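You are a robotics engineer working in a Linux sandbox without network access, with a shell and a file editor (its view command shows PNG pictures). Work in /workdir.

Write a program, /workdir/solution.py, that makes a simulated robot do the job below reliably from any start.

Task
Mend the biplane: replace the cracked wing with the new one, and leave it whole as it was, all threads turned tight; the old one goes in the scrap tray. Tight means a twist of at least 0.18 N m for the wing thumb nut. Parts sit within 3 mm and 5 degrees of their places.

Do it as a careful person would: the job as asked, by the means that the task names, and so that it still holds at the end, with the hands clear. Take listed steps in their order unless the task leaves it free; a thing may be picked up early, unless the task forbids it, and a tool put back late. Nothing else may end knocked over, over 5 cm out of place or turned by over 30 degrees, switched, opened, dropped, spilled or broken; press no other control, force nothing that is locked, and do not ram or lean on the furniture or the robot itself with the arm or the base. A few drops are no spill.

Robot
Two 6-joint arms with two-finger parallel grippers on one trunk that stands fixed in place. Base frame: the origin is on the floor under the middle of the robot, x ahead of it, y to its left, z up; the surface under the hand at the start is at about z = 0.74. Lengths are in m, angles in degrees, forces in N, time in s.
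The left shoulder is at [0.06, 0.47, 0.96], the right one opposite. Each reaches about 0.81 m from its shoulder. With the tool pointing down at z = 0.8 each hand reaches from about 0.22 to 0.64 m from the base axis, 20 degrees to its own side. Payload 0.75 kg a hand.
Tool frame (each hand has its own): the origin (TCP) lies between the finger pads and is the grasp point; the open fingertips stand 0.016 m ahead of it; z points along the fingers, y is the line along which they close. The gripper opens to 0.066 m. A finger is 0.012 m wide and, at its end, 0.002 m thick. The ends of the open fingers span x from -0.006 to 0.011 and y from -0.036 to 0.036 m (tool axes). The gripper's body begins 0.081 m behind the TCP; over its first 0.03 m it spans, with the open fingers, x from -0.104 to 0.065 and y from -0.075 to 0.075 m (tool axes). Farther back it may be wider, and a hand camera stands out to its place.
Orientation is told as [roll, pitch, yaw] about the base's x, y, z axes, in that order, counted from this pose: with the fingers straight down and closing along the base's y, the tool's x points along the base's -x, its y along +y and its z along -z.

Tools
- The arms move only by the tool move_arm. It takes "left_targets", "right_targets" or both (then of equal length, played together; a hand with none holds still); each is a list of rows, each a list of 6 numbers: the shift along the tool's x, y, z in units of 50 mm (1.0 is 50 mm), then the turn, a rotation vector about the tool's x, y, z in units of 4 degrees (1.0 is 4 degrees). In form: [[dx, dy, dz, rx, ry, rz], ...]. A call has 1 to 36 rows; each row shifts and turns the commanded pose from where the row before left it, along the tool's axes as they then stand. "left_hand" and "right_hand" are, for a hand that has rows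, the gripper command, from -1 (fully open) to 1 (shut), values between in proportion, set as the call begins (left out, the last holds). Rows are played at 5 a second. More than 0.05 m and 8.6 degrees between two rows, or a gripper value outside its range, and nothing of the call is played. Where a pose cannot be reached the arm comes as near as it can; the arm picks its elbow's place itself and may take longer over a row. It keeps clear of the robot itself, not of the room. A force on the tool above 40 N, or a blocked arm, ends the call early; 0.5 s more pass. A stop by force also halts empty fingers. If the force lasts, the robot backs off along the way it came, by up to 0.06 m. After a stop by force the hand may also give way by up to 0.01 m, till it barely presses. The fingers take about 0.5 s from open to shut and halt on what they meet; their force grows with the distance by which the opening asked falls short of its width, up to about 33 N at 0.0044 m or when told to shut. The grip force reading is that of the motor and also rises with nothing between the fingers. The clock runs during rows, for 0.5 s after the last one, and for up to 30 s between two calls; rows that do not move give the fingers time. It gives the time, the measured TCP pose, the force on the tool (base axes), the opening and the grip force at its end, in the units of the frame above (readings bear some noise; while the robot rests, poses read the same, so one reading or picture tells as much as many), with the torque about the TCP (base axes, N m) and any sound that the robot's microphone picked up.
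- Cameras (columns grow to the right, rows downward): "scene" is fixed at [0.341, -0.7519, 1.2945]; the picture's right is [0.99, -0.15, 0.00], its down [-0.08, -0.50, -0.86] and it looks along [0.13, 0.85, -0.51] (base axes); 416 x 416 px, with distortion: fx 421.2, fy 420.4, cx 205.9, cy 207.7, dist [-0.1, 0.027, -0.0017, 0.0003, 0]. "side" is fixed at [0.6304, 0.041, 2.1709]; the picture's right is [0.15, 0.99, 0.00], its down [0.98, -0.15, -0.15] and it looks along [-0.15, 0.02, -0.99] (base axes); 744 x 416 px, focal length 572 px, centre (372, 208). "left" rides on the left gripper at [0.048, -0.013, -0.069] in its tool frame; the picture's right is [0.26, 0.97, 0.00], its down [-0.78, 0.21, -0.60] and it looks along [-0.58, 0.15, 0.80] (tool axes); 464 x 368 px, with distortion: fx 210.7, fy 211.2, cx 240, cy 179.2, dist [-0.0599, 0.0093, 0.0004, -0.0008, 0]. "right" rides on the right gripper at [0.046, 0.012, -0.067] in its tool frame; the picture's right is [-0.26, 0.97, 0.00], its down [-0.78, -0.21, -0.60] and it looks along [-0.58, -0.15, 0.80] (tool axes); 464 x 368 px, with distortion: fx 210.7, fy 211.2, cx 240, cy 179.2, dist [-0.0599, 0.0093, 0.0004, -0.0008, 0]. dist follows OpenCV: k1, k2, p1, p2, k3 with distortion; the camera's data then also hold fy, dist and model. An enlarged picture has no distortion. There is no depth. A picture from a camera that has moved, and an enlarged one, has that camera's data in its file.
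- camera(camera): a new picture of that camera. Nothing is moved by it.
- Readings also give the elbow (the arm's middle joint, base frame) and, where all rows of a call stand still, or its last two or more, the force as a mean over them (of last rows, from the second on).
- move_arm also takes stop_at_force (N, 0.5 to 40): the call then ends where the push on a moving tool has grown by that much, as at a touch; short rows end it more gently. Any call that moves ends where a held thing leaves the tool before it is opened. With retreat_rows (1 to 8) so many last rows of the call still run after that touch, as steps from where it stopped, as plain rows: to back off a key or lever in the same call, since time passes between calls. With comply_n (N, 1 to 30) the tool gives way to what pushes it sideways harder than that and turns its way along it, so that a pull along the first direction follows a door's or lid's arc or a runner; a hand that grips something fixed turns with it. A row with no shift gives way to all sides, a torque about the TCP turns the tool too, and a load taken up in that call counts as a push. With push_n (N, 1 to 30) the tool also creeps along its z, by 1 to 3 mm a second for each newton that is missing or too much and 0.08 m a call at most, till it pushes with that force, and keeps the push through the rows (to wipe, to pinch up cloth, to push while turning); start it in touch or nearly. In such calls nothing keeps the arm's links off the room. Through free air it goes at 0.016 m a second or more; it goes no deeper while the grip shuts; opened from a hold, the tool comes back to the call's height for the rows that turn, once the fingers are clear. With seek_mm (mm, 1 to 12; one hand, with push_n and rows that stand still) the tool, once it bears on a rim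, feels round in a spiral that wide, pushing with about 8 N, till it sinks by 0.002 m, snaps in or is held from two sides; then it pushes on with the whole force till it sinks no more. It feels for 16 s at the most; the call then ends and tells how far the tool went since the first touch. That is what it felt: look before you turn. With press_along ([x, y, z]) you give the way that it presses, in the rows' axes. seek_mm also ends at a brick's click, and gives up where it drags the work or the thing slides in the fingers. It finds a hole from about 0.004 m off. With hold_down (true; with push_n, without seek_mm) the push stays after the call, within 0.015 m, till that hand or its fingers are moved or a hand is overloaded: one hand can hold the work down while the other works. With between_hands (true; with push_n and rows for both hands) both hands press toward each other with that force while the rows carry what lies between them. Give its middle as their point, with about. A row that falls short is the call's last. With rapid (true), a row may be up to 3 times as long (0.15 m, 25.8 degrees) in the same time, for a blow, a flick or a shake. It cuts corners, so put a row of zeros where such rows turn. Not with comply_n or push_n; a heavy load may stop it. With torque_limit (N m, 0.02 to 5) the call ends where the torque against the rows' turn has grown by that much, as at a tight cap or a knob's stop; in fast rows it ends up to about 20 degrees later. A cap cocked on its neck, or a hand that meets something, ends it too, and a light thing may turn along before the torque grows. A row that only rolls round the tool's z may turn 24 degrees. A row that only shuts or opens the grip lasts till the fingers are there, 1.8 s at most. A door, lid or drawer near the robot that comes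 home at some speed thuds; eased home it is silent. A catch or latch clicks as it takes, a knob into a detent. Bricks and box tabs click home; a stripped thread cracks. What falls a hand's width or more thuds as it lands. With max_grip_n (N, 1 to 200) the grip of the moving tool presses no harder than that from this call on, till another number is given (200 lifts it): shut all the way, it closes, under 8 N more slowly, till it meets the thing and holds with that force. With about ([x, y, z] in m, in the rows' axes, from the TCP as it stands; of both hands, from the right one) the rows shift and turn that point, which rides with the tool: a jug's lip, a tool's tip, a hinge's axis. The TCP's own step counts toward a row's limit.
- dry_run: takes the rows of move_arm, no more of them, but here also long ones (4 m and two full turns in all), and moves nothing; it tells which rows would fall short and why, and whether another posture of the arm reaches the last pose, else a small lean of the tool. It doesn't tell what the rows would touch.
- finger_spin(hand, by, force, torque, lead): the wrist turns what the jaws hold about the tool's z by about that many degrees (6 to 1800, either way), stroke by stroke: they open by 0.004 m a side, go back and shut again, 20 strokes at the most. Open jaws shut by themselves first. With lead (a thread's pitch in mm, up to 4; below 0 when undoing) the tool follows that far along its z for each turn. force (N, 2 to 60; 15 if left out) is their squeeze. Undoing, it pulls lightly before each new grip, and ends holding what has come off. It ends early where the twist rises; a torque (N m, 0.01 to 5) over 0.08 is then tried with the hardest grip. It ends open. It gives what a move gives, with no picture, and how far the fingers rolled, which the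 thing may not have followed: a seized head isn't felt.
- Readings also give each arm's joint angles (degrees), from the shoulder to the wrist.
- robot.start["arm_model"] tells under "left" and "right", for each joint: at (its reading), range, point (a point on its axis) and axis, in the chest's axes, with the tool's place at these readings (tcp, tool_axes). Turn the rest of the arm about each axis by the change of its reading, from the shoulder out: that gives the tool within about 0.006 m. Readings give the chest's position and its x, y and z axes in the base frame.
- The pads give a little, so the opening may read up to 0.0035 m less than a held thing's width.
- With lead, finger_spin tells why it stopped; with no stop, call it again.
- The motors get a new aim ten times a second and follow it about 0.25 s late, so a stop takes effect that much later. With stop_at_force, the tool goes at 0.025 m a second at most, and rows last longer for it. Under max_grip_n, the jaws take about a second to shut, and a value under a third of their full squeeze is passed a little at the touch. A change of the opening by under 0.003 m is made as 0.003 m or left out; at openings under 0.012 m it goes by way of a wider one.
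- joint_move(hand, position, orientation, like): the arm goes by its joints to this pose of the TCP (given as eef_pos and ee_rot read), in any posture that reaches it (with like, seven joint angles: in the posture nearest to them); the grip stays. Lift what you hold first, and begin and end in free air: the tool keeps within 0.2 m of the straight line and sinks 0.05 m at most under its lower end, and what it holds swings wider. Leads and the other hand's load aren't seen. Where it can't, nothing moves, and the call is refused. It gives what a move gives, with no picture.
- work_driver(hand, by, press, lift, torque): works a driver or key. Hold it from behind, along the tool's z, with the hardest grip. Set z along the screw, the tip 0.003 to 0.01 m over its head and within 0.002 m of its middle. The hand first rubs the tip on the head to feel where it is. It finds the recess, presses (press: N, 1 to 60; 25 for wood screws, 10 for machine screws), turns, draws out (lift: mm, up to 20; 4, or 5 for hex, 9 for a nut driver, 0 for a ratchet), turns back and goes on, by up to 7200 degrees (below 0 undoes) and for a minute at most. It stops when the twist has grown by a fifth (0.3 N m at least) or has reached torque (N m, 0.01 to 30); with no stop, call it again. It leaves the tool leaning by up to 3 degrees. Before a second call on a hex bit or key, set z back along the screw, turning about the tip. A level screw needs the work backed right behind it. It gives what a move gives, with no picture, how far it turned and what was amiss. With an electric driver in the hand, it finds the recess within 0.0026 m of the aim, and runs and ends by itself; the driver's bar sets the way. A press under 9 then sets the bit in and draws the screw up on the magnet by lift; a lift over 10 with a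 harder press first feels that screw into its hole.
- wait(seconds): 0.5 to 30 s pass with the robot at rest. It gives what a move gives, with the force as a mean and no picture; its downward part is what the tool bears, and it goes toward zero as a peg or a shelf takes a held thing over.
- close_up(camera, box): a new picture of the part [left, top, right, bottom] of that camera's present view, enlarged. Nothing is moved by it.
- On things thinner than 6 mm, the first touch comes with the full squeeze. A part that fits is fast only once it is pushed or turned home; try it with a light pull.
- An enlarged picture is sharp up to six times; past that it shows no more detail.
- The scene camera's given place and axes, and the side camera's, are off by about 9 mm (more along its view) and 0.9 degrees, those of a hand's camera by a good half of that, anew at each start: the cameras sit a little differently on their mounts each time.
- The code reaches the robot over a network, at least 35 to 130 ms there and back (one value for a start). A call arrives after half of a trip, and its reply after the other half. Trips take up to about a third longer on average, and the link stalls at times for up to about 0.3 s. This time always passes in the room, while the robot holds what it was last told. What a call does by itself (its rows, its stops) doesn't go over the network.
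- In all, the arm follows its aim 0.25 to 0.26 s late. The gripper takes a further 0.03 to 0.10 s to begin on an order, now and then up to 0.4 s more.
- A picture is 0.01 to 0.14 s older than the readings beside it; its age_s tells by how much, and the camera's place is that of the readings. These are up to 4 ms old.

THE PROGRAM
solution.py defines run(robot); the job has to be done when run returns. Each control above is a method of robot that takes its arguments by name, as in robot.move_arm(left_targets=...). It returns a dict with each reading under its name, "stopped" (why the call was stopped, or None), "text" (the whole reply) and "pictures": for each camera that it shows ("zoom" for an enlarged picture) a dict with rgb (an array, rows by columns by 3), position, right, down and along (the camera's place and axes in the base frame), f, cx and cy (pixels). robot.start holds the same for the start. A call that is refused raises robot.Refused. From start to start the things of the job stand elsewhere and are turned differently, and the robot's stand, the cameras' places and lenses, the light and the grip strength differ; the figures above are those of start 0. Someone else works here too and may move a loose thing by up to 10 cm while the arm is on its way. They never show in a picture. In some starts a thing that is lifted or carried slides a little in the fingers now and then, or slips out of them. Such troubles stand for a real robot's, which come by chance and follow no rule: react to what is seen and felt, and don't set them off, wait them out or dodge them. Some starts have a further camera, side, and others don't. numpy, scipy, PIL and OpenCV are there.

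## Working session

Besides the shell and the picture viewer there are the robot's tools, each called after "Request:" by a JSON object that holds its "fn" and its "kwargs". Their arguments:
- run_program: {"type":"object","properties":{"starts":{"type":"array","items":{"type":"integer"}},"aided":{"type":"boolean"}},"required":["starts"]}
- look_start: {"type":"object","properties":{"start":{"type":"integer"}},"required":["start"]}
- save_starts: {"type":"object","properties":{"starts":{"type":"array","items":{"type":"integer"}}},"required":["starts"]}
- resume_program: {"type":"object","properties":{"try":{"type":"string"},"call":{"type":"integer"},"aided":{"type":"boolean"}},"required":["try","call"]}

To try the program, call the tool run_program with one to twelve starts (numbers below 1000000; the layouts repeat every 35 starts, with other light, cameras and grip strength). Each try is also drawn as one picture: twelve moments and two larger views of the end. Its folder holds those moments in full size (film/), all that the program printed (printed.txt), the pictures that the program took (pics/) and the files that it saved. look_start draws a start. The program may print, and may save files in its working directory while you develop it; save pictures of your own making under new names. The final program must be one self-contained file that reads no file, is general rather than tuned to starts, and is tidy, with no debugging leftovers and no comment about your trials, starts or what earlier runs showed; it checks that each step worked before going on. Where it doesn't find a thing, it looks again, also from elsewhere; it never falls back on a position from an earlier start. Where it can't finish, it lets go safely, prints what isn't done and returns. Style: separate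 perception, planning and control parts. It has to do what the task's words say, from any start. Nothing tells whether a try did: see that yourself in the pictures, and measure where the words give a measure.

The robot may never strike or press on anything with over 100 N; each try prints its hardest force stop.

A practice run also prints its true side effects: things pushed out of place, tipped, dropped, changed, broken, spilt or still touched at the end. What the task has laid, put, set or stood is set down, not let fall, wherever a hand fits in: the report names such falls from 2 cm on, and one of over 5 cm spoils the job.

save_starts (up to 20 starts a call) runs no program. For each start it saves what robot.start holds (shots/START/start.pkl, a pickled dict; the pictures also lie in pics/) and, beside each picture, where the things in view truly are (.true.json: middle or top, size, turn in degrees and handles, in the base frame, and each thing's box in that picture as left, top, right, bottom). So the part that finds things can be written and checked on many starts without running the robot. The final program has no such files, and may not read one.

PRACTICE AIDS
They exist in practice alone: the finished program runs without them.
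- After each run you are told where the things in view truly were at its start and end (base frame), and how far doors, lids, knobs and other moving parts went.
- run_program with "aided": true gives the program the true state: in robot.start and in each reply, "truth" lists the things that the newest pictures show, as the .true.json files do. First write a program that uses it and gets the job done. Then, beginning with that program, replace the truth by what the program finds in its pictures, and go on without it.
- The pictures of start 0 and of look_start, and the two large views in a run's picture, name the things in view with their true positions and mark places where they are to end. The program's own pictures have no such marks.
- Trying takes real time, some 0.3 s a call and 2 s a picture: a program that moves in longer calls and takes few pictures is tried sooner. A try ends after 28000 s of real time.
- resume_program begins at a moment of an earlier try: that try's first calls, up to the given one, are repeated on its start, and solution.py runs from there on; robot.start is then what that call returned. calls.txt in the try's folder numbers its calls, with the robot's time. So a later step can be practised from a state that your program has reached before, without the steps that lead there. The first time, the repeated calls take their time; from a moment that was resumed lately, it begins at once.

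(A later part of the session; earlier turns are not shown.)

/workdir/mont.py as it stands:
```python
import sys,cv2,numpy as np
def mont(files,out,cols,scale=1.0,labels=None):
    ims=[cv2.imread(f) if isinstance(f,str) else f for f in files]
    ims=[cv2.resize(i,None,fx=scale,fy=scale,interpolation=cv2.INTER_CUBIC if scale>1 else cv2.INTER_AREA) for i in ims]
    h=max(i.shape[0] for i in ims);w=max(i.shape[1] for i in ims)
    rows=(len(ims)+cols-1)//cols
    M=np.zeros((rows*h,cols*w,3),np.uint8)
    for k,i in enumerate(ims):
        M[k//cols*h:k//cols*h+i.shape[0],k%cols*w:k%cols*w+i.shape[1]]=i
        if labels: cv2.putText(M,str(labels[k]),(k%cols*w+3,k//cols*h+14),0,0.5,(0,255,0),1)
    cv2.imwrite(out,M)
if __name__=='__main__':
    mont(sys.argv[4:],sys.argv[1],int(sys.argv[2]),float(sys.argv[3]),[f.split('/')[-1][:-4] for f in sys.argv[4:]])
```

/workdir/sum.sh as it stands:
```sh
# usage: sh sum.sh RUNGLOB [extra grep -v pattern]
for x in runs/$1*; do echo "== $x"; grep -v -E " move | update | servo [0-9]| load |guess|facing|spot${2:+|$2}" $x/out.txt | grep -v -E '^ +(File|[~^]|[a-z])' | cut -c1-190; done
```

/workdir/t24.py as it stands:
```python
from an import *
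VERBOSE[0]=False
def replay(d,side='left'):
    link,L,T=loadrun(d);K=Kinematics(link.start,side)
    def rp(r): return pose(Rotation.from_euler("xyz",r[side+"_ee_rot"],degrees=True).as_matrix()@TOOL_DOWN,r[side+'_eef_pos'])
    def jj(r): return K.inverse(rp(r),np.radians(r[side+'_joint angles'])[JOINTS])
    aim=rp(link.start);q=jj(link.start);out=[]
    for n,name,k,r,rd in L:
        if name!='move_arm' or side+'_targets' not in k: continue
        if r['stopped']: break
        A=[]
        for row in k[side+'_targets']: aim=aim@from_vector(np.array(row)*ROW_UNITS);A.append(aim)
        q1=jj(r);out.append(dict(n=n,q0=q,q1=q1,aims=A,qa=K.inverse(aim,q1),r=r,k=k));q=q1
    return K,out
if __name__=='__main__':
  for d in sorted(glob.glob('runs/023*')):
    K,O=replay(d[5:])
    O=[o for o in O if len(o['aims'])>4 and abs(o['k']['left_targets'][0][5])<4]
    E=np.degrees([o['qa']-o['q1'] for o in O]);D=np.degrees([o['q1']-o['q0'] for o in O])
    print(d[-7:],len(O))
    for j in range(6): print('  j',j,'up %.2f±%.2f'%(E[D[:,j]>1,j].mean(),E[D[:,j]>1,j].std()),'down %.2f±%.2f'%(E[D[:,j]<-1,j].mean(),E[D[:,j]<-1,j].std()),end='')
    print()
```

Request:
{"fn": "run_program", "kwargs": {"starts": [47,48,49,50,52,53], "aided": true}}

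```text
start 47: the program ran to its end; ended at 627 s after 405 calls; force stops 0; side effects: none; picture: runs/026_start47/film.png
truly, at the start (base frame, m): biplane fuselage middle [0.459, 0.129, 0.799], turned -143.0 degrees; new wing middle [0.326, 0.412, 0.757], turned -52.0 degrees; red cabin block middle [0.439, 0.156, 0.822], turned -143.0 degrees; upper wing middle [0.439, 0.156, 0.822], turned -143.0 degrees; wing thumb nut middle [0.439, 0.156, 0.852], turned -143.0 degrees; cracked wing middle [0.439, 0.156, 0.801], turned -143.0 degrees; scrap tray top [0.45, -0.15, 0.744], turned -90.0 degrees; scrap tray middle [0.45, -0.15, 0.751], turned -90.0 degrees; wing rest middle [0.326, 0.412, 0.747], turned -52.0 degrees; leaflet middle [0.691, 0.067, 0.873], turned -87.0 degrees
truly, at the end (base frame, m): biplane fuselage middle [0.443, 0.136, 0.799], turned -155.0 degrees; new wing middle [0.428, 0.167, 0.801], turned -155.0 degrees; red cabin block middle [0.428, 0.167, 0.822], turned -155.0 degrees; upper wing middle [0.428, 0.167, 0.822], turned -156.0 degrees; wing thumb nut middle [0.428, 0.167, 0.852], turned -29.0 degrees; cracked wing middle [0.449, -0.149, 0.747], turned 89.0 degrees; scrap tray top [0.449, -0.15, 0.744], turned -90.0 degrees; wing rest middle [0.326, 0.413, 0.747], turned -52.0 degrees

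start 48: the program ran to its end; ended at 374 s after 196 calls; force stops 0; side effects: plane cracked is still touched; picture: runs/026_start48/film.png
truly, at the start (base frame, m): biplane fuselage middle [0.407, 0.158, 0.799], turned 122.0 degrees; new wing middle [0.463, 0.431, 0.757], turned -60.0 degrees; red cabin block middle [0.435, 0.176, 0.822], turned 122.0 degrees; upper wing middle [0.435, 0.176, 0.822], turned 122.0 degrees; wing thumb nut middle [0.435, 0.176, 0.852], turned 122.0 degrees; cracked wing middle [0.435, 0.176, 0.801], turned 122.0 degrees; scrap tray top [0.5, -0.15, 0.744], turned -90.0 degrees; scrap tray middle [0.5, -0.15, 0.751], turned -90.0 degrees; leaflet middle [0.709, 0.219, 0.873], turned -93.0 degrees
truly, at the end (base frame, m): biplane fuselage middle [0.405, 0.16, 0.799], turned 125.0 degrees; new wing middle [0.463, 0.431, 0.757], turned -60.0 degrees; red cabin block middle [0.364, 0.388, 0.758], turned -164.0 degrees; upper wing middle [0.514, 0.575, 0.764], turned 121.0 degrees; wing thumb nut middle [0.334, 0.659, 0.746], turned 63.0 degrees; cracked wing middle [0.527, -0.169, 0.942], turned 165.0 degrees; scrap tray top [0.5, -0.15, 0.744], turned -90.0 degrees; scrap tray middle [0.5, -0.15, 0.751], turned -90.0 degrees; leaflet middle [0.709, 0.219, 0.873], turned -93.0 degrees
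Setback: the scrap tray is not where it was last seen.
Setback: the scrap tray is nowhere to be seen.
Setback: there is no room on the table for the cracked wing.
Setback: there is no room on the table for the cracked wing.
Setback: there is no room on the table for the cracked wing.
Setback: there is no room on the table for the cracked wing.
EXC <run_path>.Setback: there is no room on the table for the cracked wing

start 49: the program ran to its end; ended at 1014 s after 586 calls; force stops 0; side effects: plane lower is still touched; picture: runs/026_start49/film.png
truly, at the start (base frame, m): biplane fuselage middle [0.39, 0.217, 0.799], turned 173.0 degrees; new wing middle [0.612, 0.298, 0.757], turned -101.0 degrees; red cabin block middle [0.394, 0.25, 0.822], turned 173.0 degrees; upper wing middle [0.394, 0.25, 0.822], turned 173.0 degrees; wing thumb nut middle [0.394, 0.25, 0.852], turned 173.0 degrees; cracked wing middle [0.394, 0.25, 0.801], turned 173.0 degrees; scrap tray top [0.5, -0.25, 0.744], turned -90.0 degrees; wing rest middle [0.612, 0.298, 0.747], turned -101.0 degrees; scrap tray middle [0.5, -0.25, 0.751], turned -90.0 degrees
truly, at the end (base frame, m): biplane fuselage middle [0.391, 0.234, 0.799], turned -176.0 degrees; new wing middle [0.274, 0.469, 1.067], turned 180.0 degrees; red cabin block middle [0.29, 0.077, 0.758], turned 30.0 degrees; upper wing middle [0.509, 0.462, 0.764], turned -136.0 degrees; wing thumb nut middle [0.464, 0.515, 0.746], turned 164.0 degrees; cracked wing middle [0.485, -0.251, 0.747], turned -90.0 degrees; scrap tray top [0.495, -0.25, 0.744], turned -91.0 degrees; scrap tray middle [0.495, -0.25, 0.751], turned -91.0 degrees
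Setback: the biplane is not where it was last seen.
Setback: the biplane is nowhere to be seen.
Setback: the biplane is not where it was last seen.
Setback: the biplane is nowhere to be seen.
Setback: the biplane is not where it was last seen.
Setback: the biplane is nowhere to be seen.
EXC <run_path>.Setback: the biplane is nowhere to be seen

start 50: the program ran to its end; ended at 972 s after 728 calls; force stops 0; side effects: plane upper is still touched; picture: runs/026_start50/film.png
truly, at the start (base frame, m): biplane fuselage middle [0.461, 0.138, 0.799], turned -170.0 degrees; new wing middle [0.39, 0.402, 0.757], turned -92.0 degrees; red cabin block middle [0.455, 0.171, 0.822], turned -170.0 degrees; upper wing middle [0.455, 0.171, 0.822], turned -170.0 degrees; wing thumb nut middle [0.455, 0.171, 0.852], turned -170.0 degrees; cracked wing middle [0.455, 0.171, 0.801], turned -170.0 degrees; scrap tray top [0.5, -0.2, 0.744], turned -90.0 degrees; scrap tray middle [0.5, -0.2, 0.751], turned -90.0 degrees; wing rest middle [0.39, 0.402, 0.747], turned -92.0 degrees; leaflet middle [0.76, 0.025, 0.873], turned -89.0 degrees
truly, at the end (base frame, m): biplane fuselage middle [0.46, 0.142, 0.799], turned -168.0 degrees; new wing middle [0.453, 0.175, 0.801], turned 12.0 degrees; red cabin block middle [0.453, 0.175, 0.822], turned -169.0 degrees; upper wing middle [0.261, 0.48, 1.048], turned -177.0 degrees; wing thumb nut middle [0.418, 0.566, 0.746], turned 169.0 degrees; cracked wing middle [0.492, -0.196, 0.747], turned -90.0 degrees; scrap tray top [0.5, -0.2, 0.744], turned -90.0 degrees; wing rest middle [0.391, 0.402, 0.747], turned -92.0 degrees
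Setback: the cabin does not go on.
Setback: the biplane is not where it was last seen.
Setback: the biplane is nowhere to be seen.
Setback: the biplane is not where it was last seen.
Setback: the biplane is nowhere to be seen.
Setback: the biplane is not where it was last seen.
Setback: the biplane is nowhere to be seen.
EXC <run_path>.Setback: the biplane is nowhere to be seen

start 52: the program ran to its end; ended at 506 s after 297 calls; force stops 0; side effects: plane cracked is still touched; picture: runs/026_start52/film.png
truly, at the start (base frame, m): biplane fuselage middle [0.428, -0.029, 0.799], turned -143.0 degrees; new wing middle [0.491, 0.239, 0.757], turned -60.0 degrees; red cabin block middle [0.408, -0.002, 0.822], turned -143.0 degrees; upper wing middle [0.408, -0.002, 0.822], turned -143.0 degrees; wing thumb nut middle [0.408, -0.002, 0.852], turned -143.0 degrees; cracked wing middle [0.408, -0.002, 0.801], turned -143.0 degrees; scrap tray top [0.5, -0.3, 0.744], turned -90.0 degrees; wing rest middle [0.491, 0.239, 0.747], turned -60.0 degrees
truly, at the end (base frame, m): biplane fuselage middle [0.411, 0.008, 0.799], turned -139.0 degrees; new wing middle [0.491, 0.239, 0.757], turned -60.0 degrees; red cabin block middle [0.543, 0.357, 0.758], turned 28.0 degrees; upper wing middle [0.342, 0.276, 0.764], turned 103.0 degrees; wing thumb nut middle [0.433, 0.402, 0.746], turned 88.0 degrees; cracked wing middle [0.52, -0.275, 0.957], turned 153.0 degrees; scrap tray top [0.5, -0.3, 0.744], turned -90.0 degrees; scrap tray middle [0.5, -0.3, 0.751], turned -90.0 degrees; leaflet middle [0.738, 0.058, 0.873], turned -78.0 degrees; wing rest middle [0.491, 0.239, 0.747], turned -60.0 degrees
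Setback: the biplane is not where it was last seen.
Setback: the biplane is not where it was last seen.
Setback: the scrap tray is not where it was last seen.
Setback: the scrap tray is nowhere to be seen.
Setback: there is no room on the table for the cracked wing.
Setback: there is no room on the table for the cracked wing.
Setback: there is no room on the table for the cracked wing.
Setback: there is no room on the table for the cracked wing.
EXC <run_path>.Setback: there is no room on the table for the cracked wing

start 53: the program ran to its end; ended at 682 s after 468 calls; force stops 0; side effects: none; picture: runs/026_start53/film.png
truly, at the start (base frame, m): biplane fuselage middle [0.405, 0.028, 0.799], turned -149.0 degrees; new wing middle [0.467, 0.301, 0.757], turned -55.0 degrees; red cabin block middle [0.388, 0.057, 0.822], turned -149.0 degrees; upper wing middle [0.388, 0.057, 0.822], turned -149.0 degrees; wing thumb nut middle [0.388, 0.057, 0.852], turned -149.0 degrees; cracked wing middle [0.388, 0.057, 0.801], turned -149.0 degrees; scrap tray top [0.5, -0.25, 0.744], turned -90.0 degrees; wing rest middle [0.467, 0.301, 0.747], turned -55.0 degrees; scrap tray middle [0.5, -0.25, 0.751], turned -90.0 degrees
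truly, at the end (base frame, m): biplane fuselage middle [0.404, 0.03, 0.799], turned -149.0 degrees; new wing middle [0.387, 0.06, 0.801], turned 30.0 degrees; red cabin block middle [0.387, 0.059, 0.822], turned -150.0 degrees; upper wing middle [0.387, 0.06, 0.822], turned -150.0 degrees; wing thumb nut middle [0.386, 0.059, 0.852], turned -112.0 degrees; cracked wing middle [0.495, -0.248, 0.747], turned -90.0 degrees; scrap tray top [0.5, -0.25, 0.744], turned -90.0 degrees; wing rest middle [0.468, 0.301, 0.747], turned -54.0 degrees; scrap tray middle [0.5, -0.25, 0.751], turned -90.0 degrees
Setback: the cabin is not where it was last seen.
Setback: the fingers did not close on the thumb nut.
```

```bash
cd /workdir; ls runs | tail -8; sh sum.sh 026_start48 "stroke" | tail -40; sh sum.sh 026_start49 "stroke" | tail -50
```

```text
024_start53
025_start53
026_start47
026_start48
026_start49
026_start50
026_start52
026_start53
== runs/026_start48
0 ===== 0 find the things t 0.0
20 enter new wing [469.44 442.9  759.11] 4.6 askew False on stud False
23 no sight biplane 19 0.61
23 no sight scrap tray 38 0.0
23 no sight scrap tray 4 0.0
23 no sight thumb nut 26 0.34
23 no sight thumb nut 27 0.34
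23 no sight thumb nut 7 0.0
23 ===== 1 bring the plane within reach t 60.1
23 ===== 2 take off the thumb nut t 60.1
38 no sight upper wing 66 0.0
45 no sight biplane 34 0.48
91 rise of upper wing 109 0.4714144588043867
100 ===== 3 take off the upper wing t 195.4
117 ===== 4 take off the cabin t 221.7
135 ===== 5 put the cracked wing in the scrap tray t 247.5
151 handover 174 0.93 [ 39.4    6.93 -14.23   2.94  -5.88   1.93]
153 handover 175 0.91 [-6.61 -1.99 -0.75  0.45 -0.39 -0.44]
162 SETBACK the scrap tray is not where it was last seen [ 450.6  -157.88  762.  ]
196 SETBACK the scrap tray is nowhere to be seen [0. 0. 0.]
196 SETBACK there is no room on the table for the cracked wing [0. 0. 0.]
196 SETBACK there is no room on the table for the cracked wing [0. 0. 0.]
196 SETBACK there is no room on the table for the cracked wing [0. 0. 0.]
196 SETBACK there is no room on the table for the cracked wing [0. 0. 0.]
196 Traceback (most recent call last):
<run_path>.Setback: there is no room on the table for the cracked wing

== runs/026_start49
0 ===== 0 find the things t 0.0
21 enter new wing [610.63 288.41 760.24] 3.8 askew False on stud False
24 no sight new wing 0 0.0
24 no sight biplane 23 0.0
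24 no sight scrap tray 83 0.35
24 no sight thumb nut 28 0.34
24 no sight thumb nut 31 0.34
24 ===== 1 bring the plane within reach t 61.1
24 ===== 2 take off the thumb nut t 61.1
78 servo FAILED 8 2 [ 2.5  -0.55  0.85] [-0.06 -0.2   0.26]
93 servo FAILED 8 3 [ 1.11 -3.06  0.54] [ 0.06 -0.16  0.35]
108 servo FAILED 8 3 [ 1.03 -4.73 -0.67] [-0.06 -0.13  0.16]
123 rise of upper wing 50 1.3309010988287184
132 ===== 3 take off the upper wing t 230.7
150 ===== 4 take off the cabin t 254.8
162 servo FAILED 6 3 [-0.69 -1.44  0.02] [0.12 0.18 0.14]
173 ===== 5 put the cracked wing in the scrap tray t 287.8
176 no sight biplane 46 0.44
187 handover 175 0.9 [30.7  -3.93 -1.67  2.46 -5.29  0.89]
189 handover 180 0.96 [-5.25 -1.71  0.09  0.14 -0.17 -0.15]
205 ===== 6 put on the new wing t 347.2
218 RESYNC [-4.42  1.11 -6.8   0.02  0.98  0.01]
219 servo FAILED 6 3 [-0.53  0.    1.64] [-0.16 -0.    0.07]
242 servo FAILED 12 3 [-0.66 -7.06  0.05] [ 0.45 -0.06  0.32]
255 servo FAILED 12 3 [-0.26 -2.12  0.7 ] [0.2  0.13 0.07]
268 servo FAILED 12 3 [ -0.97 -13.12  -0.01] [0.41 0.12 0.03]
269 SETBACK the biplane is not where it was last seen [383.49 270.47 798.  ]
327 SETBACK the biplane is nowhere to be seen [0. 0. 0.]
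345 FOUND biplane [385.08 272.71 798.  ] -177 0 truth [[0.391, 0.234, 0.799], -176.0, 0, [0.74, 0.857]]
374 servo FAILED 12 3 [ 4.09 -8.23  2.99] [ 0.02 -0.45  0.34]
387 servo FAILED 12 3 [ 0.43 -7.48 -0.57] [-0.1  -0.45 -0.17]
400 servo FAILED 12 3 [ 0.15 -7.4  -0.94] [ 0.   -0.25 -0.11]
413 servo FAILED 12 3 [  2.02 -11.63  -0.11] [-0.08 -0.46 -0.  ]
413 lined up 3 [-3.39 -6.65 -0.87] [ 0.22  0.09 -0.  ]
414 PROBE hover new wing off [ -6.1 -11.1] z [0.861, 0.869] yaw 0.0 tilt 1 plane [0.391, 0.234, 0.799] -176.0 0
416 dip new wing 0 0.5 off [ 3.3  12.17] pivot 4.5 [-0.8, 0.3, 4.3]
417 PROBE blocked new wing off [ -4.2 -12.2] z [0.846, 0.874] yaw 0.0 tilt 6 plane [0.391, 0.234, 0.799] -176.0 0
431 servo FAILED 12 3 [ -0.05 -17.55  -0.3 ] [ 0.17 -0.49  0.2 ]
432 SETBACK the biplane is not where it was last seen [383.7  271.41 798.  ]
478 SETBACK the biplane is nowhere to be seen [0. 0. 0.]
496 FOUND biplane [385.05 271.98 798.  ] -176 0 truth [[0.391, 0.234, 0.799], -176.0, 0, [0.74, 0.857]]
508 servo FAILED 6 3 [-0.69 -3.6  -2.51] [ 0.12 -0.12 -0.23]
531 servo FAILED 12 3 [  5.85 -24.25  -1.36] [-0.46 -2.34  0.32]
532 SETBACK the biplane is not where it was last seen [383.79 271.   798.  ]
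586 SETBACK the biplane is nowhere to be seen [0. 0. 0.]
586 Traceback (most recent call last):
<run_path>.Setback: the biplane is nowhere to be seen
```

```bash
cd /workdir && cat lg.py; sed -n '1,400p' runs/026_start49/out.txt | awk '$1>=28 && $1<=110' | grep -v update | cut -c1-200
```

```text
import pickle,sys,glob
d=sys.argv[1]; a,b=int(sys.argv[2]),int(sys.argv[3]); s=sys.argv[4] if len(sys.argv)>4 else 'left'
st,L=pickle.load(open(glob.glob(f'runs/{d}*')[0]+'/log.pkl','rb'))
for n,name,k,r,rd in L[a-1:b]:
    kk={x:(len(v) if x.endswith('targets') else v) for x,v in k.items()}
    if name in('camera','close_up'): print(n,name,kk);continue
    print(n,name,kk,r['time'],r[s+'_eef_pos'],r[s+'_ee_rot'],'F',r[s+'_ft_force'],'T',r[s+'_torque'],r[s+'_width'],r['stopped'] or '',' | '.join(l for l in r['text'].split('\n') if not l.startswith(('left_', 'right_', 'chest', 'time', 'left joints', 'right joints'))))
29 move left [388.82 251.35 864.2 ] [-0.76 -1.09  1.89 -0.18 -0.18 -0.06] [4.6, -2.9, -1.3]
31 servo 2 0 [ 0.02 -0.71  0.8 ] [-0.16 -0.07 -0.27]
34 stroke -20 0.8591 -0.043 [1.1, -0.8, 6.5] 0.863
36 stroke -304 0.8599 -0.052 [2.1, -0.8, 5.4] 0.8638
42 servo 2 0 [ 0.57 -0.79  0.36] [-0.17  0.05 -0.38]
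45 stroke -323 0.8608 0.038 [1.4, -1.4, 6.9] 0.865
51 servo 2 0 [ 0.37 -0.95 -0.22] [-0.14  0.17 -0.33]
54 stroke -323 0.8617 -0.016 [6.5, -4.1, 5.7] 0.8662
63 servo 5 0 [ 0.72 -1.   -0.53] [-0.41  0.43  0.13]
66 stroke -323 0.8626 -0.006 [1.8, -1.7, 1.5] 0.8676
75 move left [388.69 253.04 867.79] [ 1.49 -2.23  0.85 -0.08 -0.3   0.15] [2.3, -1.8, -1.8]
77 move left [388.69 253.04 867.79] [ 0.98 -2.02  0.16 -0.06 -0.2   0.25] [1.1, -0.9, -1.5]
78 servo FAILED 8 2 [ 2.5  -0.55  0.85] [-0.06 -0.2   0.26]
81 stroke -324 0.8635 -0.094 [0.5, -0.2, 10.2] 0.8663
87 move left [386.15 256.7  868.69] [-0.26 -2.03 -1.75  0.21  0.45  0.26] [4.4, -2.6, 0.1]
89 move left [386.15 256.7  868.69] [ 1.14 -2.81 -0.36  0.06 -0.14  0.24] [-1.0, 0.5, -0.7]
92 move left [386.15 256.7  868.69] [-0.83 -3.97  0.64  0.06 -0.16  0.35] [1.0, -0.7, -0.4]
93 servo FAILED 8 3 [ 1.11 -3.06  0.54] [ 0.06 -0.16  0.35]
96 stroke -325 0.8644 -0.013 [2.6, -2.6, 5.7] 0.8677
103 move left [385.21 259.74 869.59] [-0.49 -3.05  0.23 -0.05 -0.11 -0.03] [3.8, -1.8, -1.4]
105 move left [385.21 259.74 869.59] [-0.99 -3.45 -0.27 -0.05 -0.12  0.17] [1.7, 0.7, -1.4]
106 move left [385.21 259.74 869.59] [-1.37 -2.93 -0.65  0.07 -0.05  0.17] [-0.9, 1.6, -0.7]
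108 servo FAILED 8 3 [ 1.03 -4.73 -0.67] [-0.06 -0.13  0.16]
```

```bash
cd /workdir && python3 lg.py 026_start49 36 80 left | cut -c1-260
```

```text
36 move_arm {'left_targets': 13, 'torque_limit': 0.15} 92.5 [0.3928, 0.2489, 0.8651] [2.0, 2.0, 130.9] F [2.1, -0.8, 5.4] T [0.1, -0.05, -0.05] 0.0265  
37 move_arm {'left_targets': 3} 93.7 [0.3927, 0.2489, 0.8652] [2.1, 2.0, 131.6] F [3.2, -3.0, -3.9] T [-0.03, -0.25, 0.02] 0.0265  
38 move_arm {'left_targets': 1, 'left_hand': -0.36363636363636354} 94.7 [0.3924, 0.2491, 0.8652] [2.1, 1.9, 131.5] F [2.0, -2.6, -2.1] T [-0.08, -0.22, -0.01] 0.0449  
39 move_arm {'left_targets': 14} 98.0 [0.3925, 0.2497, 0.8652] [2.8, 0.3, 168.0] F [0.7, -0.2, -2.1] T [-0.09, -0.07, 0.04] 0.0449  
40 camera {'camera': 'left'}
41 move_arm {'left_targets': 2} 99.2 [0.3915, 0.2505, 0.8655] [2.6, -0.1, 167.9] F [1.4, -0.3, 0.8] T [0.14, 0.15, -0.01] 0.0449  
42 move_arm {'left_targets': 2} 100.2 [0.3924, 0.2501, 0.8661] [2.7, 0.1, 167.9] F [1.6, -0.6, 0.3] T [0.1, 0.04, 0.02] 0.0449  
43 move_arm {'left_targets': 1, 'left_hand': 1.0} 101.7 [0.3922, 0.2498, 0.8662] [2.7, 0.1, 167.9] F [0.3, -0.6, 0.0] T [0.04, -0.22, 0.05] 0.0265  
44 move_arm {'left_targets': 3} 102.8 [0.3924, 0.2494, 0.8658] [2.7, 0.2, 167.8] F [5.2, -4.2, 9.0] T [0.14, 0.28, -0.01] 0.0265  
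45 move_arm {'left_targets': 14, 'torque_limit': 0.15} 106.7 [0.3923, 0.2494, 0.8664] [2.0, 1.9, 131.1] F [1.4, -1.4, 6.9] T [0.06, -0.04, 0.04] 0.0265  
46 move_arm {'left_targets': 3} 107.8 [0.3922, 0.2493, 0.8665] [2.0, 1.8, 131.5] F [-1.0, 0.0, 0.2] T [0.0, -0.32, -0.02] 0.0265  
47 move_arm {'left_targets': 1, 'left_hand': -0.36363636363636354} 108.6 [0.3921, 0.2493, 0.8666] [2.0, 1.8, 131.5] F [-1.5, 1.0, -1.9] T [-0.06, -0.22, -0.04] 0.0445  
48 move_arm {'left_targets': 14} 112.0 [0.3923, 0.2504, 0.8657] [2.7, 0.3, 167.9] F [3.4, -1.6, -0.8] T [0.08, 0.22, 0.02] 0.0445  
49 camera {'camera': 'left'}
50 move_arm {'left_targets': 2} 113.2 [0.3919, 0.2515, 0.8659] [2.6, 0.1, 167.8] F [0.7, -0.5, 0.3] T [0.17, 0.14, -0.05] 0.0445  
51 move_arm {'left_targets': 2} 114.2 [0.3926, 0.2502, 0.8675] [2.7, 0.2, 167.9] F [4.8, -3.6, 0.2] T [0.06, 0.22, 0.04] 0.0445  
52 move_arm {'left_targets': 1, 'left_hand': 1.0} 115.7 [0.3925, 0.2506, 0.8673] [2.5, 0.3, 167.6] F [2.9, -2.2, 0.1] T [-0.01, -0.05, 0.03] 0.0265  
53 move_arm {'left_targets': 3} 117.0 [0.3927, 0.2506, 0.8671] [2.6, 0.5, 167.7] F [5.3, -4.3, 6.0] T [0.08, -0.02, -0.01] 0.0265  
54 move_arm {'left_targets': 14, 'torque_limit': 0.15} 120.3 [0.3926, 0.2505, 0.8675] [1.7, 2.0, 130.8] F [6.5, -4.1, 5.7] T [0.06, 0.3, -0.03] 0.0265  
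55 move_arm {'left_targets': 3} 121.5 [0.3926, 0.2505, 0.8676] [1.7, 2.0, 131.2] F [2.1, -1.6, 1.1] T [0.13, 0.05, -0.01] 0.0265  
56 move_arm {'left_targets': 1, 'left_hand': -0.36363636363636354} 122.4 [0.3925, 0.2505, 0.8676] [1.8, 2.0, 131.1] F [3.1, -1.6, -0.3] T [0.06, -0.01, -0.03] 0.0445  
57 move_arm {'left_targets': 14} 125.8 [0.3925, 0.2522, 0.867] [2.4, 0.5, 167.8] F [2.4, -1.8, -2.5] T [-0.12, -0.13, 0.04] 0.0445  
58 camera {'camera': 'left'}
59 move_arm {'left_targets': 2} 127.0 [0.3924, 0.2521, 0.8687] [2.3, 0.3, 167.6] F [5.9, -4.6, -0.7] T [0.19, 0.16, -0.05] 0.0445  
60 move_arm {'left_targets': 2} 128.0 [0.3935, 0.2512, 0.8696] [2.4, 0.4, 167.7] F [4.3, -2.7, 0.7] T [0.02, 0.01, 0.01] 0.0445  
61 move_arm {'left_targets': 2} 129.0 [0.3937, 0.252, 0.8691] [2.4, 0.5, 167.7] F [2.6, -1.6, -0.9] T [-0.08, -0.22, -0.03] 0.0445  
62 move_arm {'left_targets': 2} 129.9 [0.3934, 0.2519, 0.8691] [2.4, 0.5, 167.7] F [1.4, 0.1, -2.0] T [-0.06, -0.21, 0.01] 0.0445  
63 move_arm {'left_targets': 2} 130.9 [0.3929, 0.2517, 0.8687] [2.4, 0.4, 167.7] F [-1.2, 0.4, -2.6] T [-0.06, -0.19, -0.03] 0.0445  
64 move_arm {'left_targets': 1, 'left_hand': 1.0} 131.8 [0.3927, 0.251, 0.8688] [2.5, 0.4, 167.6] F [0.1, -0.5, 0.1] T [-0.02, -0.24, 0.0] 0.0265  
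65 move_arm {'left_targets': 3} 133.0 [0.3928, 0.2506, 0.8684] [2.5, 0.5, 167.5] F [5.7, -3.8, 5.2] T [0.27, 0.19, 0.03] 0.0265  
66 move_arm {'left_targets': 14, 'torque_limit': 0.15} 138.0 [0.3926, 0.2507, 0.8689] [1.8, 1.9, 130.5] F [1.8, -1.7, 1.5] T [-0.04, -0.12, 0.0] 0.0265  
67 move_arm {'left_targets': 3} 139.1 [0.3923, 0.2506, 0.869] [1.8, 2.0, 130.9] F [4.1, -3.9, 0.6] T [0.14, 0.08, -0.07] 0.0265  
68 move_arm {'left_targets': 1, 'left_hand': -0.36363636363636354} 140.1 [0.3929, 0.2516, 0.8689] [1.9, 2.0, 131.1] F [3.5, -2.7, -1.2] T [0.02, -0.12, -0.03] 0.0449  
69 move_arm {'left_targets': 14} 143.4 [0.3925, 0.2525, 0.8685] [2.4, 0.4, 168.3] F [-1.4, 1.0, -0.7] T [-0.14, -0.04, 0.04] 0.0449  
70 camera {'camera': 'left'}
71 move_arm {'left_targets': 2} 144.7 [0.3929, 0.2526, 0.8694] [2.4, 0.3, 168.0] F [4.9, -2.9, -1.3] T [0.07, -0.01, -0.03] 0.0449  
72 move_arm {'left_targets': 2} 145.6 [0.3933, 0.2533, 0.8693] [2.4, 0.3, 168.1] F [1.9, -1.9, -2.3] T [-0.07, -0.17, -0.02] 0.0449  
73 move_arm {'left_targets': 2} 146.6 [0.3931, 0.2533, 0.8694] [2.4, 0.3, 168.1] F [1.9, -1.9, -1.2] T [0.01, -0.05, -0.05] 0.0449  
74 move_arm {'left_targets': 2} 147.6 [0.3922, 0.2547, 0.8684] [2.4, 0.1, 168.1] F [5.4, -4.2, -1.4] T [0.17, 0.16, 0.0] 0.0449  
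75 move_arm {'left_targets': 3} 148.9 [0.3912, 0.2529, 0.8683] [2.9, -0.2, 167.7] F [2.3, -1.8, -1.8] T [-0.03, 0.03, 0.05] 0.0449  
76 move_arm {'left_targets': 2} 149.9 [0.3905, 0.2533, 0.8681] [2.8, -0.3, 167.6] F [6.1, -3.4, -1.3] T [0.13, 0.14, -0.02] 0.0449  
77 move_arm {'left_targets': 3} 151.1 [0.3917, 0.2527, 0.869] [2.9, -0.1, 167.6] F [1.1, -0.9, -1.5] T [0.08, 0.2, 0.03] 0.0449  
78 move_arm {'left_targets': 2} 152.0 [0.3909, 0.2525, 0.8683] [2.9, -0.1, 167.6] F [6.7, -5.1, -1.3] T [0.08, 0.21, 0.02] 0.0449  
79 move_arm {'left_targets': 1, 'left_hand': 1.0} 153.0 [0.3904, 0.2527, 0.868] [2.9, -0.3, 167.2] F [2.2, -2.0, 0.3] T [-0.04, -0.23, -0.02] 0.0269  
80 move_arm {'left_targets': 3} 154.3 [0.39, 0.252, 0.8676] [2.9, -0.1, 167.4] F [2.7, -3.4, 3.8] T [0.16, -0.1, 0.01] 0.0269  
```

```bash
cd /workdir && cat an.py | head -60; cat t26.py | head -50
```

```text
import pickle,sys,glob,os,numpy as np
src=''.join(open(f).read() for f in sorted(glob.glob('src/[a-y]_*.py')))
exec(compile(src,'all','exec'))
np.set_printoptions(precision=3, suppress=True, linewidth=200)
from mont import mont
S6=np.array([1000,1000,1000,57.3,57.3,57.3])
def bgr(v): return v.rgb[...,::-1].astype(np.uint8).copy()
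def draw(v,items,k=2,crop=None):
    im=cv2.resize(bgr(v),None,fx=k,fy=k,interpolation=cv2.INTER_CUBIC)
    for shape,placed,screens in items:
        if screens is not None: v.screens=screens
        E=shape.edges(inverse(placed)[:3,3]);P=apply(placed,E[:,:3]);sh=v.shows(P);px,nm,fo=find_edges(v,E,placed,2,.7);U=v.project(P)
        ok=fo&(abs(((U-px)*nm).sum(1))<.8)
        for u,s,o in zip(U,sh,ok): cv2.circle(im,(int((u[0]+.5)*k),int((u[1]+.5)*k)),1,(255,0,255) if not s else (0,255,0) if o else (0,0,255),-1)
    return im if crop is None else im[crop[1]*k:crop[3]*k,crop[0]*k:crop[2]*k]
def trace(*a):
    if VERBOSE[0]: print(*a)
VERBOSE=[True]
def extra(r): return ''
class FR: pass
def loadrun(d):
    st,L=pickle.load(open(glob.glob(f'runs/{d}')[0]+'/log.pkl','rb')); r=FR(); r.start=st
    T={}
    for x in [st]+[l[3] for l in L]:
        for t in x.get('truth') or []:
            if 'centre' in t: T.setdefault(t['name'],t)
    return Link(r),L,T
def tpose(t): return flat(t['centre'][0], t['centre'][1], t['foot_top_z'][1], t['yaw'])
def pics(L): return [(n,k['camera'],View(r['pictures'][k['camera']]),rd) for n,name,k,r,rd in L if name=='camera']
def snap(h,v,rd):
    h.link.readings=rd;h.link.picture=lambda c:v;return Snapshot(h)
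import io
class Load(pickle.Unpickler):
    def persistent_load(self,n): return self.robot if n=='robot' else None if n=='none' else globals()[n]
def loadck(d,k):
    st,L=pickle.load(open(glob.glob(f'runs/{d}')[0]+'/log.pkl','rb'));r=FR();r.start=st
    f=open(glob.glob(f'runs/{d}')[0]+f'/ck_{k}.pkl','rb');pickle.load(f);l=Load(f);l.robot=r;job,T=l.load()
    return job,{x[0]:x for x in L},T
def shot_at(job,L,n):
    _,name,k,r,rd=L[n];h=job.hands[SIDES.index(k['camera'])];return snap(h,View(r['pictures'][k['camera']]),rd)
def probe(*a): pass
from t24 import *
from scipy.optimize import least_squares
for d in sorted(glob.glob('runs/023*')):
    K,O=replay(d[5:]);link,L,T=loadrun(d[5:])
    if len(O)<60: continue
    p0=np.array(link.start['left_eef_pos']);rot=link.start['left_ee_rot']
    O=[o for o in O if len(o['aims'])>4 and abs(o['k']['left_targets'][0][5])<4 and tilt_of(o['aims'][-1])<5 and norm(o['r']['left_ft_force'])<25]
    A=[];b=[];W=[]
    for o in O:
        tool,J=K.forward(o['q1'],True);Ji=np.linalg.inv(J);r=tool[:3,3]-p0
        M=np.eye(6);M[:3,3:]=-np.array([[0,-r[2],r[1]],[r[2],0,-r[0]],[-r[1],r[0],0]])
        G=Ji@M;dq=np.degrees(o['q1']-o['q0']);E=o['qa']-o['q1']
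        for j in range(6):
            row=np.zeros(18);row[:6]=-G[j];row[6+j]=1;row[12+j]=np.clip(dq[j],-1,1);A.append(row);b.append(E[j])
    A=np.array(A);b=np.array(b);reg=np.zeros((4,18));reg[0,6]=reg[1,9]=reg[2,11]=30;reg[3,2]=0.5
    f=lambda x:np.r_[A@x-b,reg@x]*57.3
    x=least_squares(f,np.zeros(18),loss='soft_l1',f_scale=.15).x;res=((A@x-b)*57.3).reshape(-1,6)
    print(d[-7:],'rot0',rot,'D',(x[:6]*S6).round(2),'sag',np.degrees(x[6:12]).round(2),'fr',np.degrees(x[12:]).round(2),'res',(1.48*np.median(abs(res),0)).round(2),'q',np.array(link.start['left_joint angles']))
```

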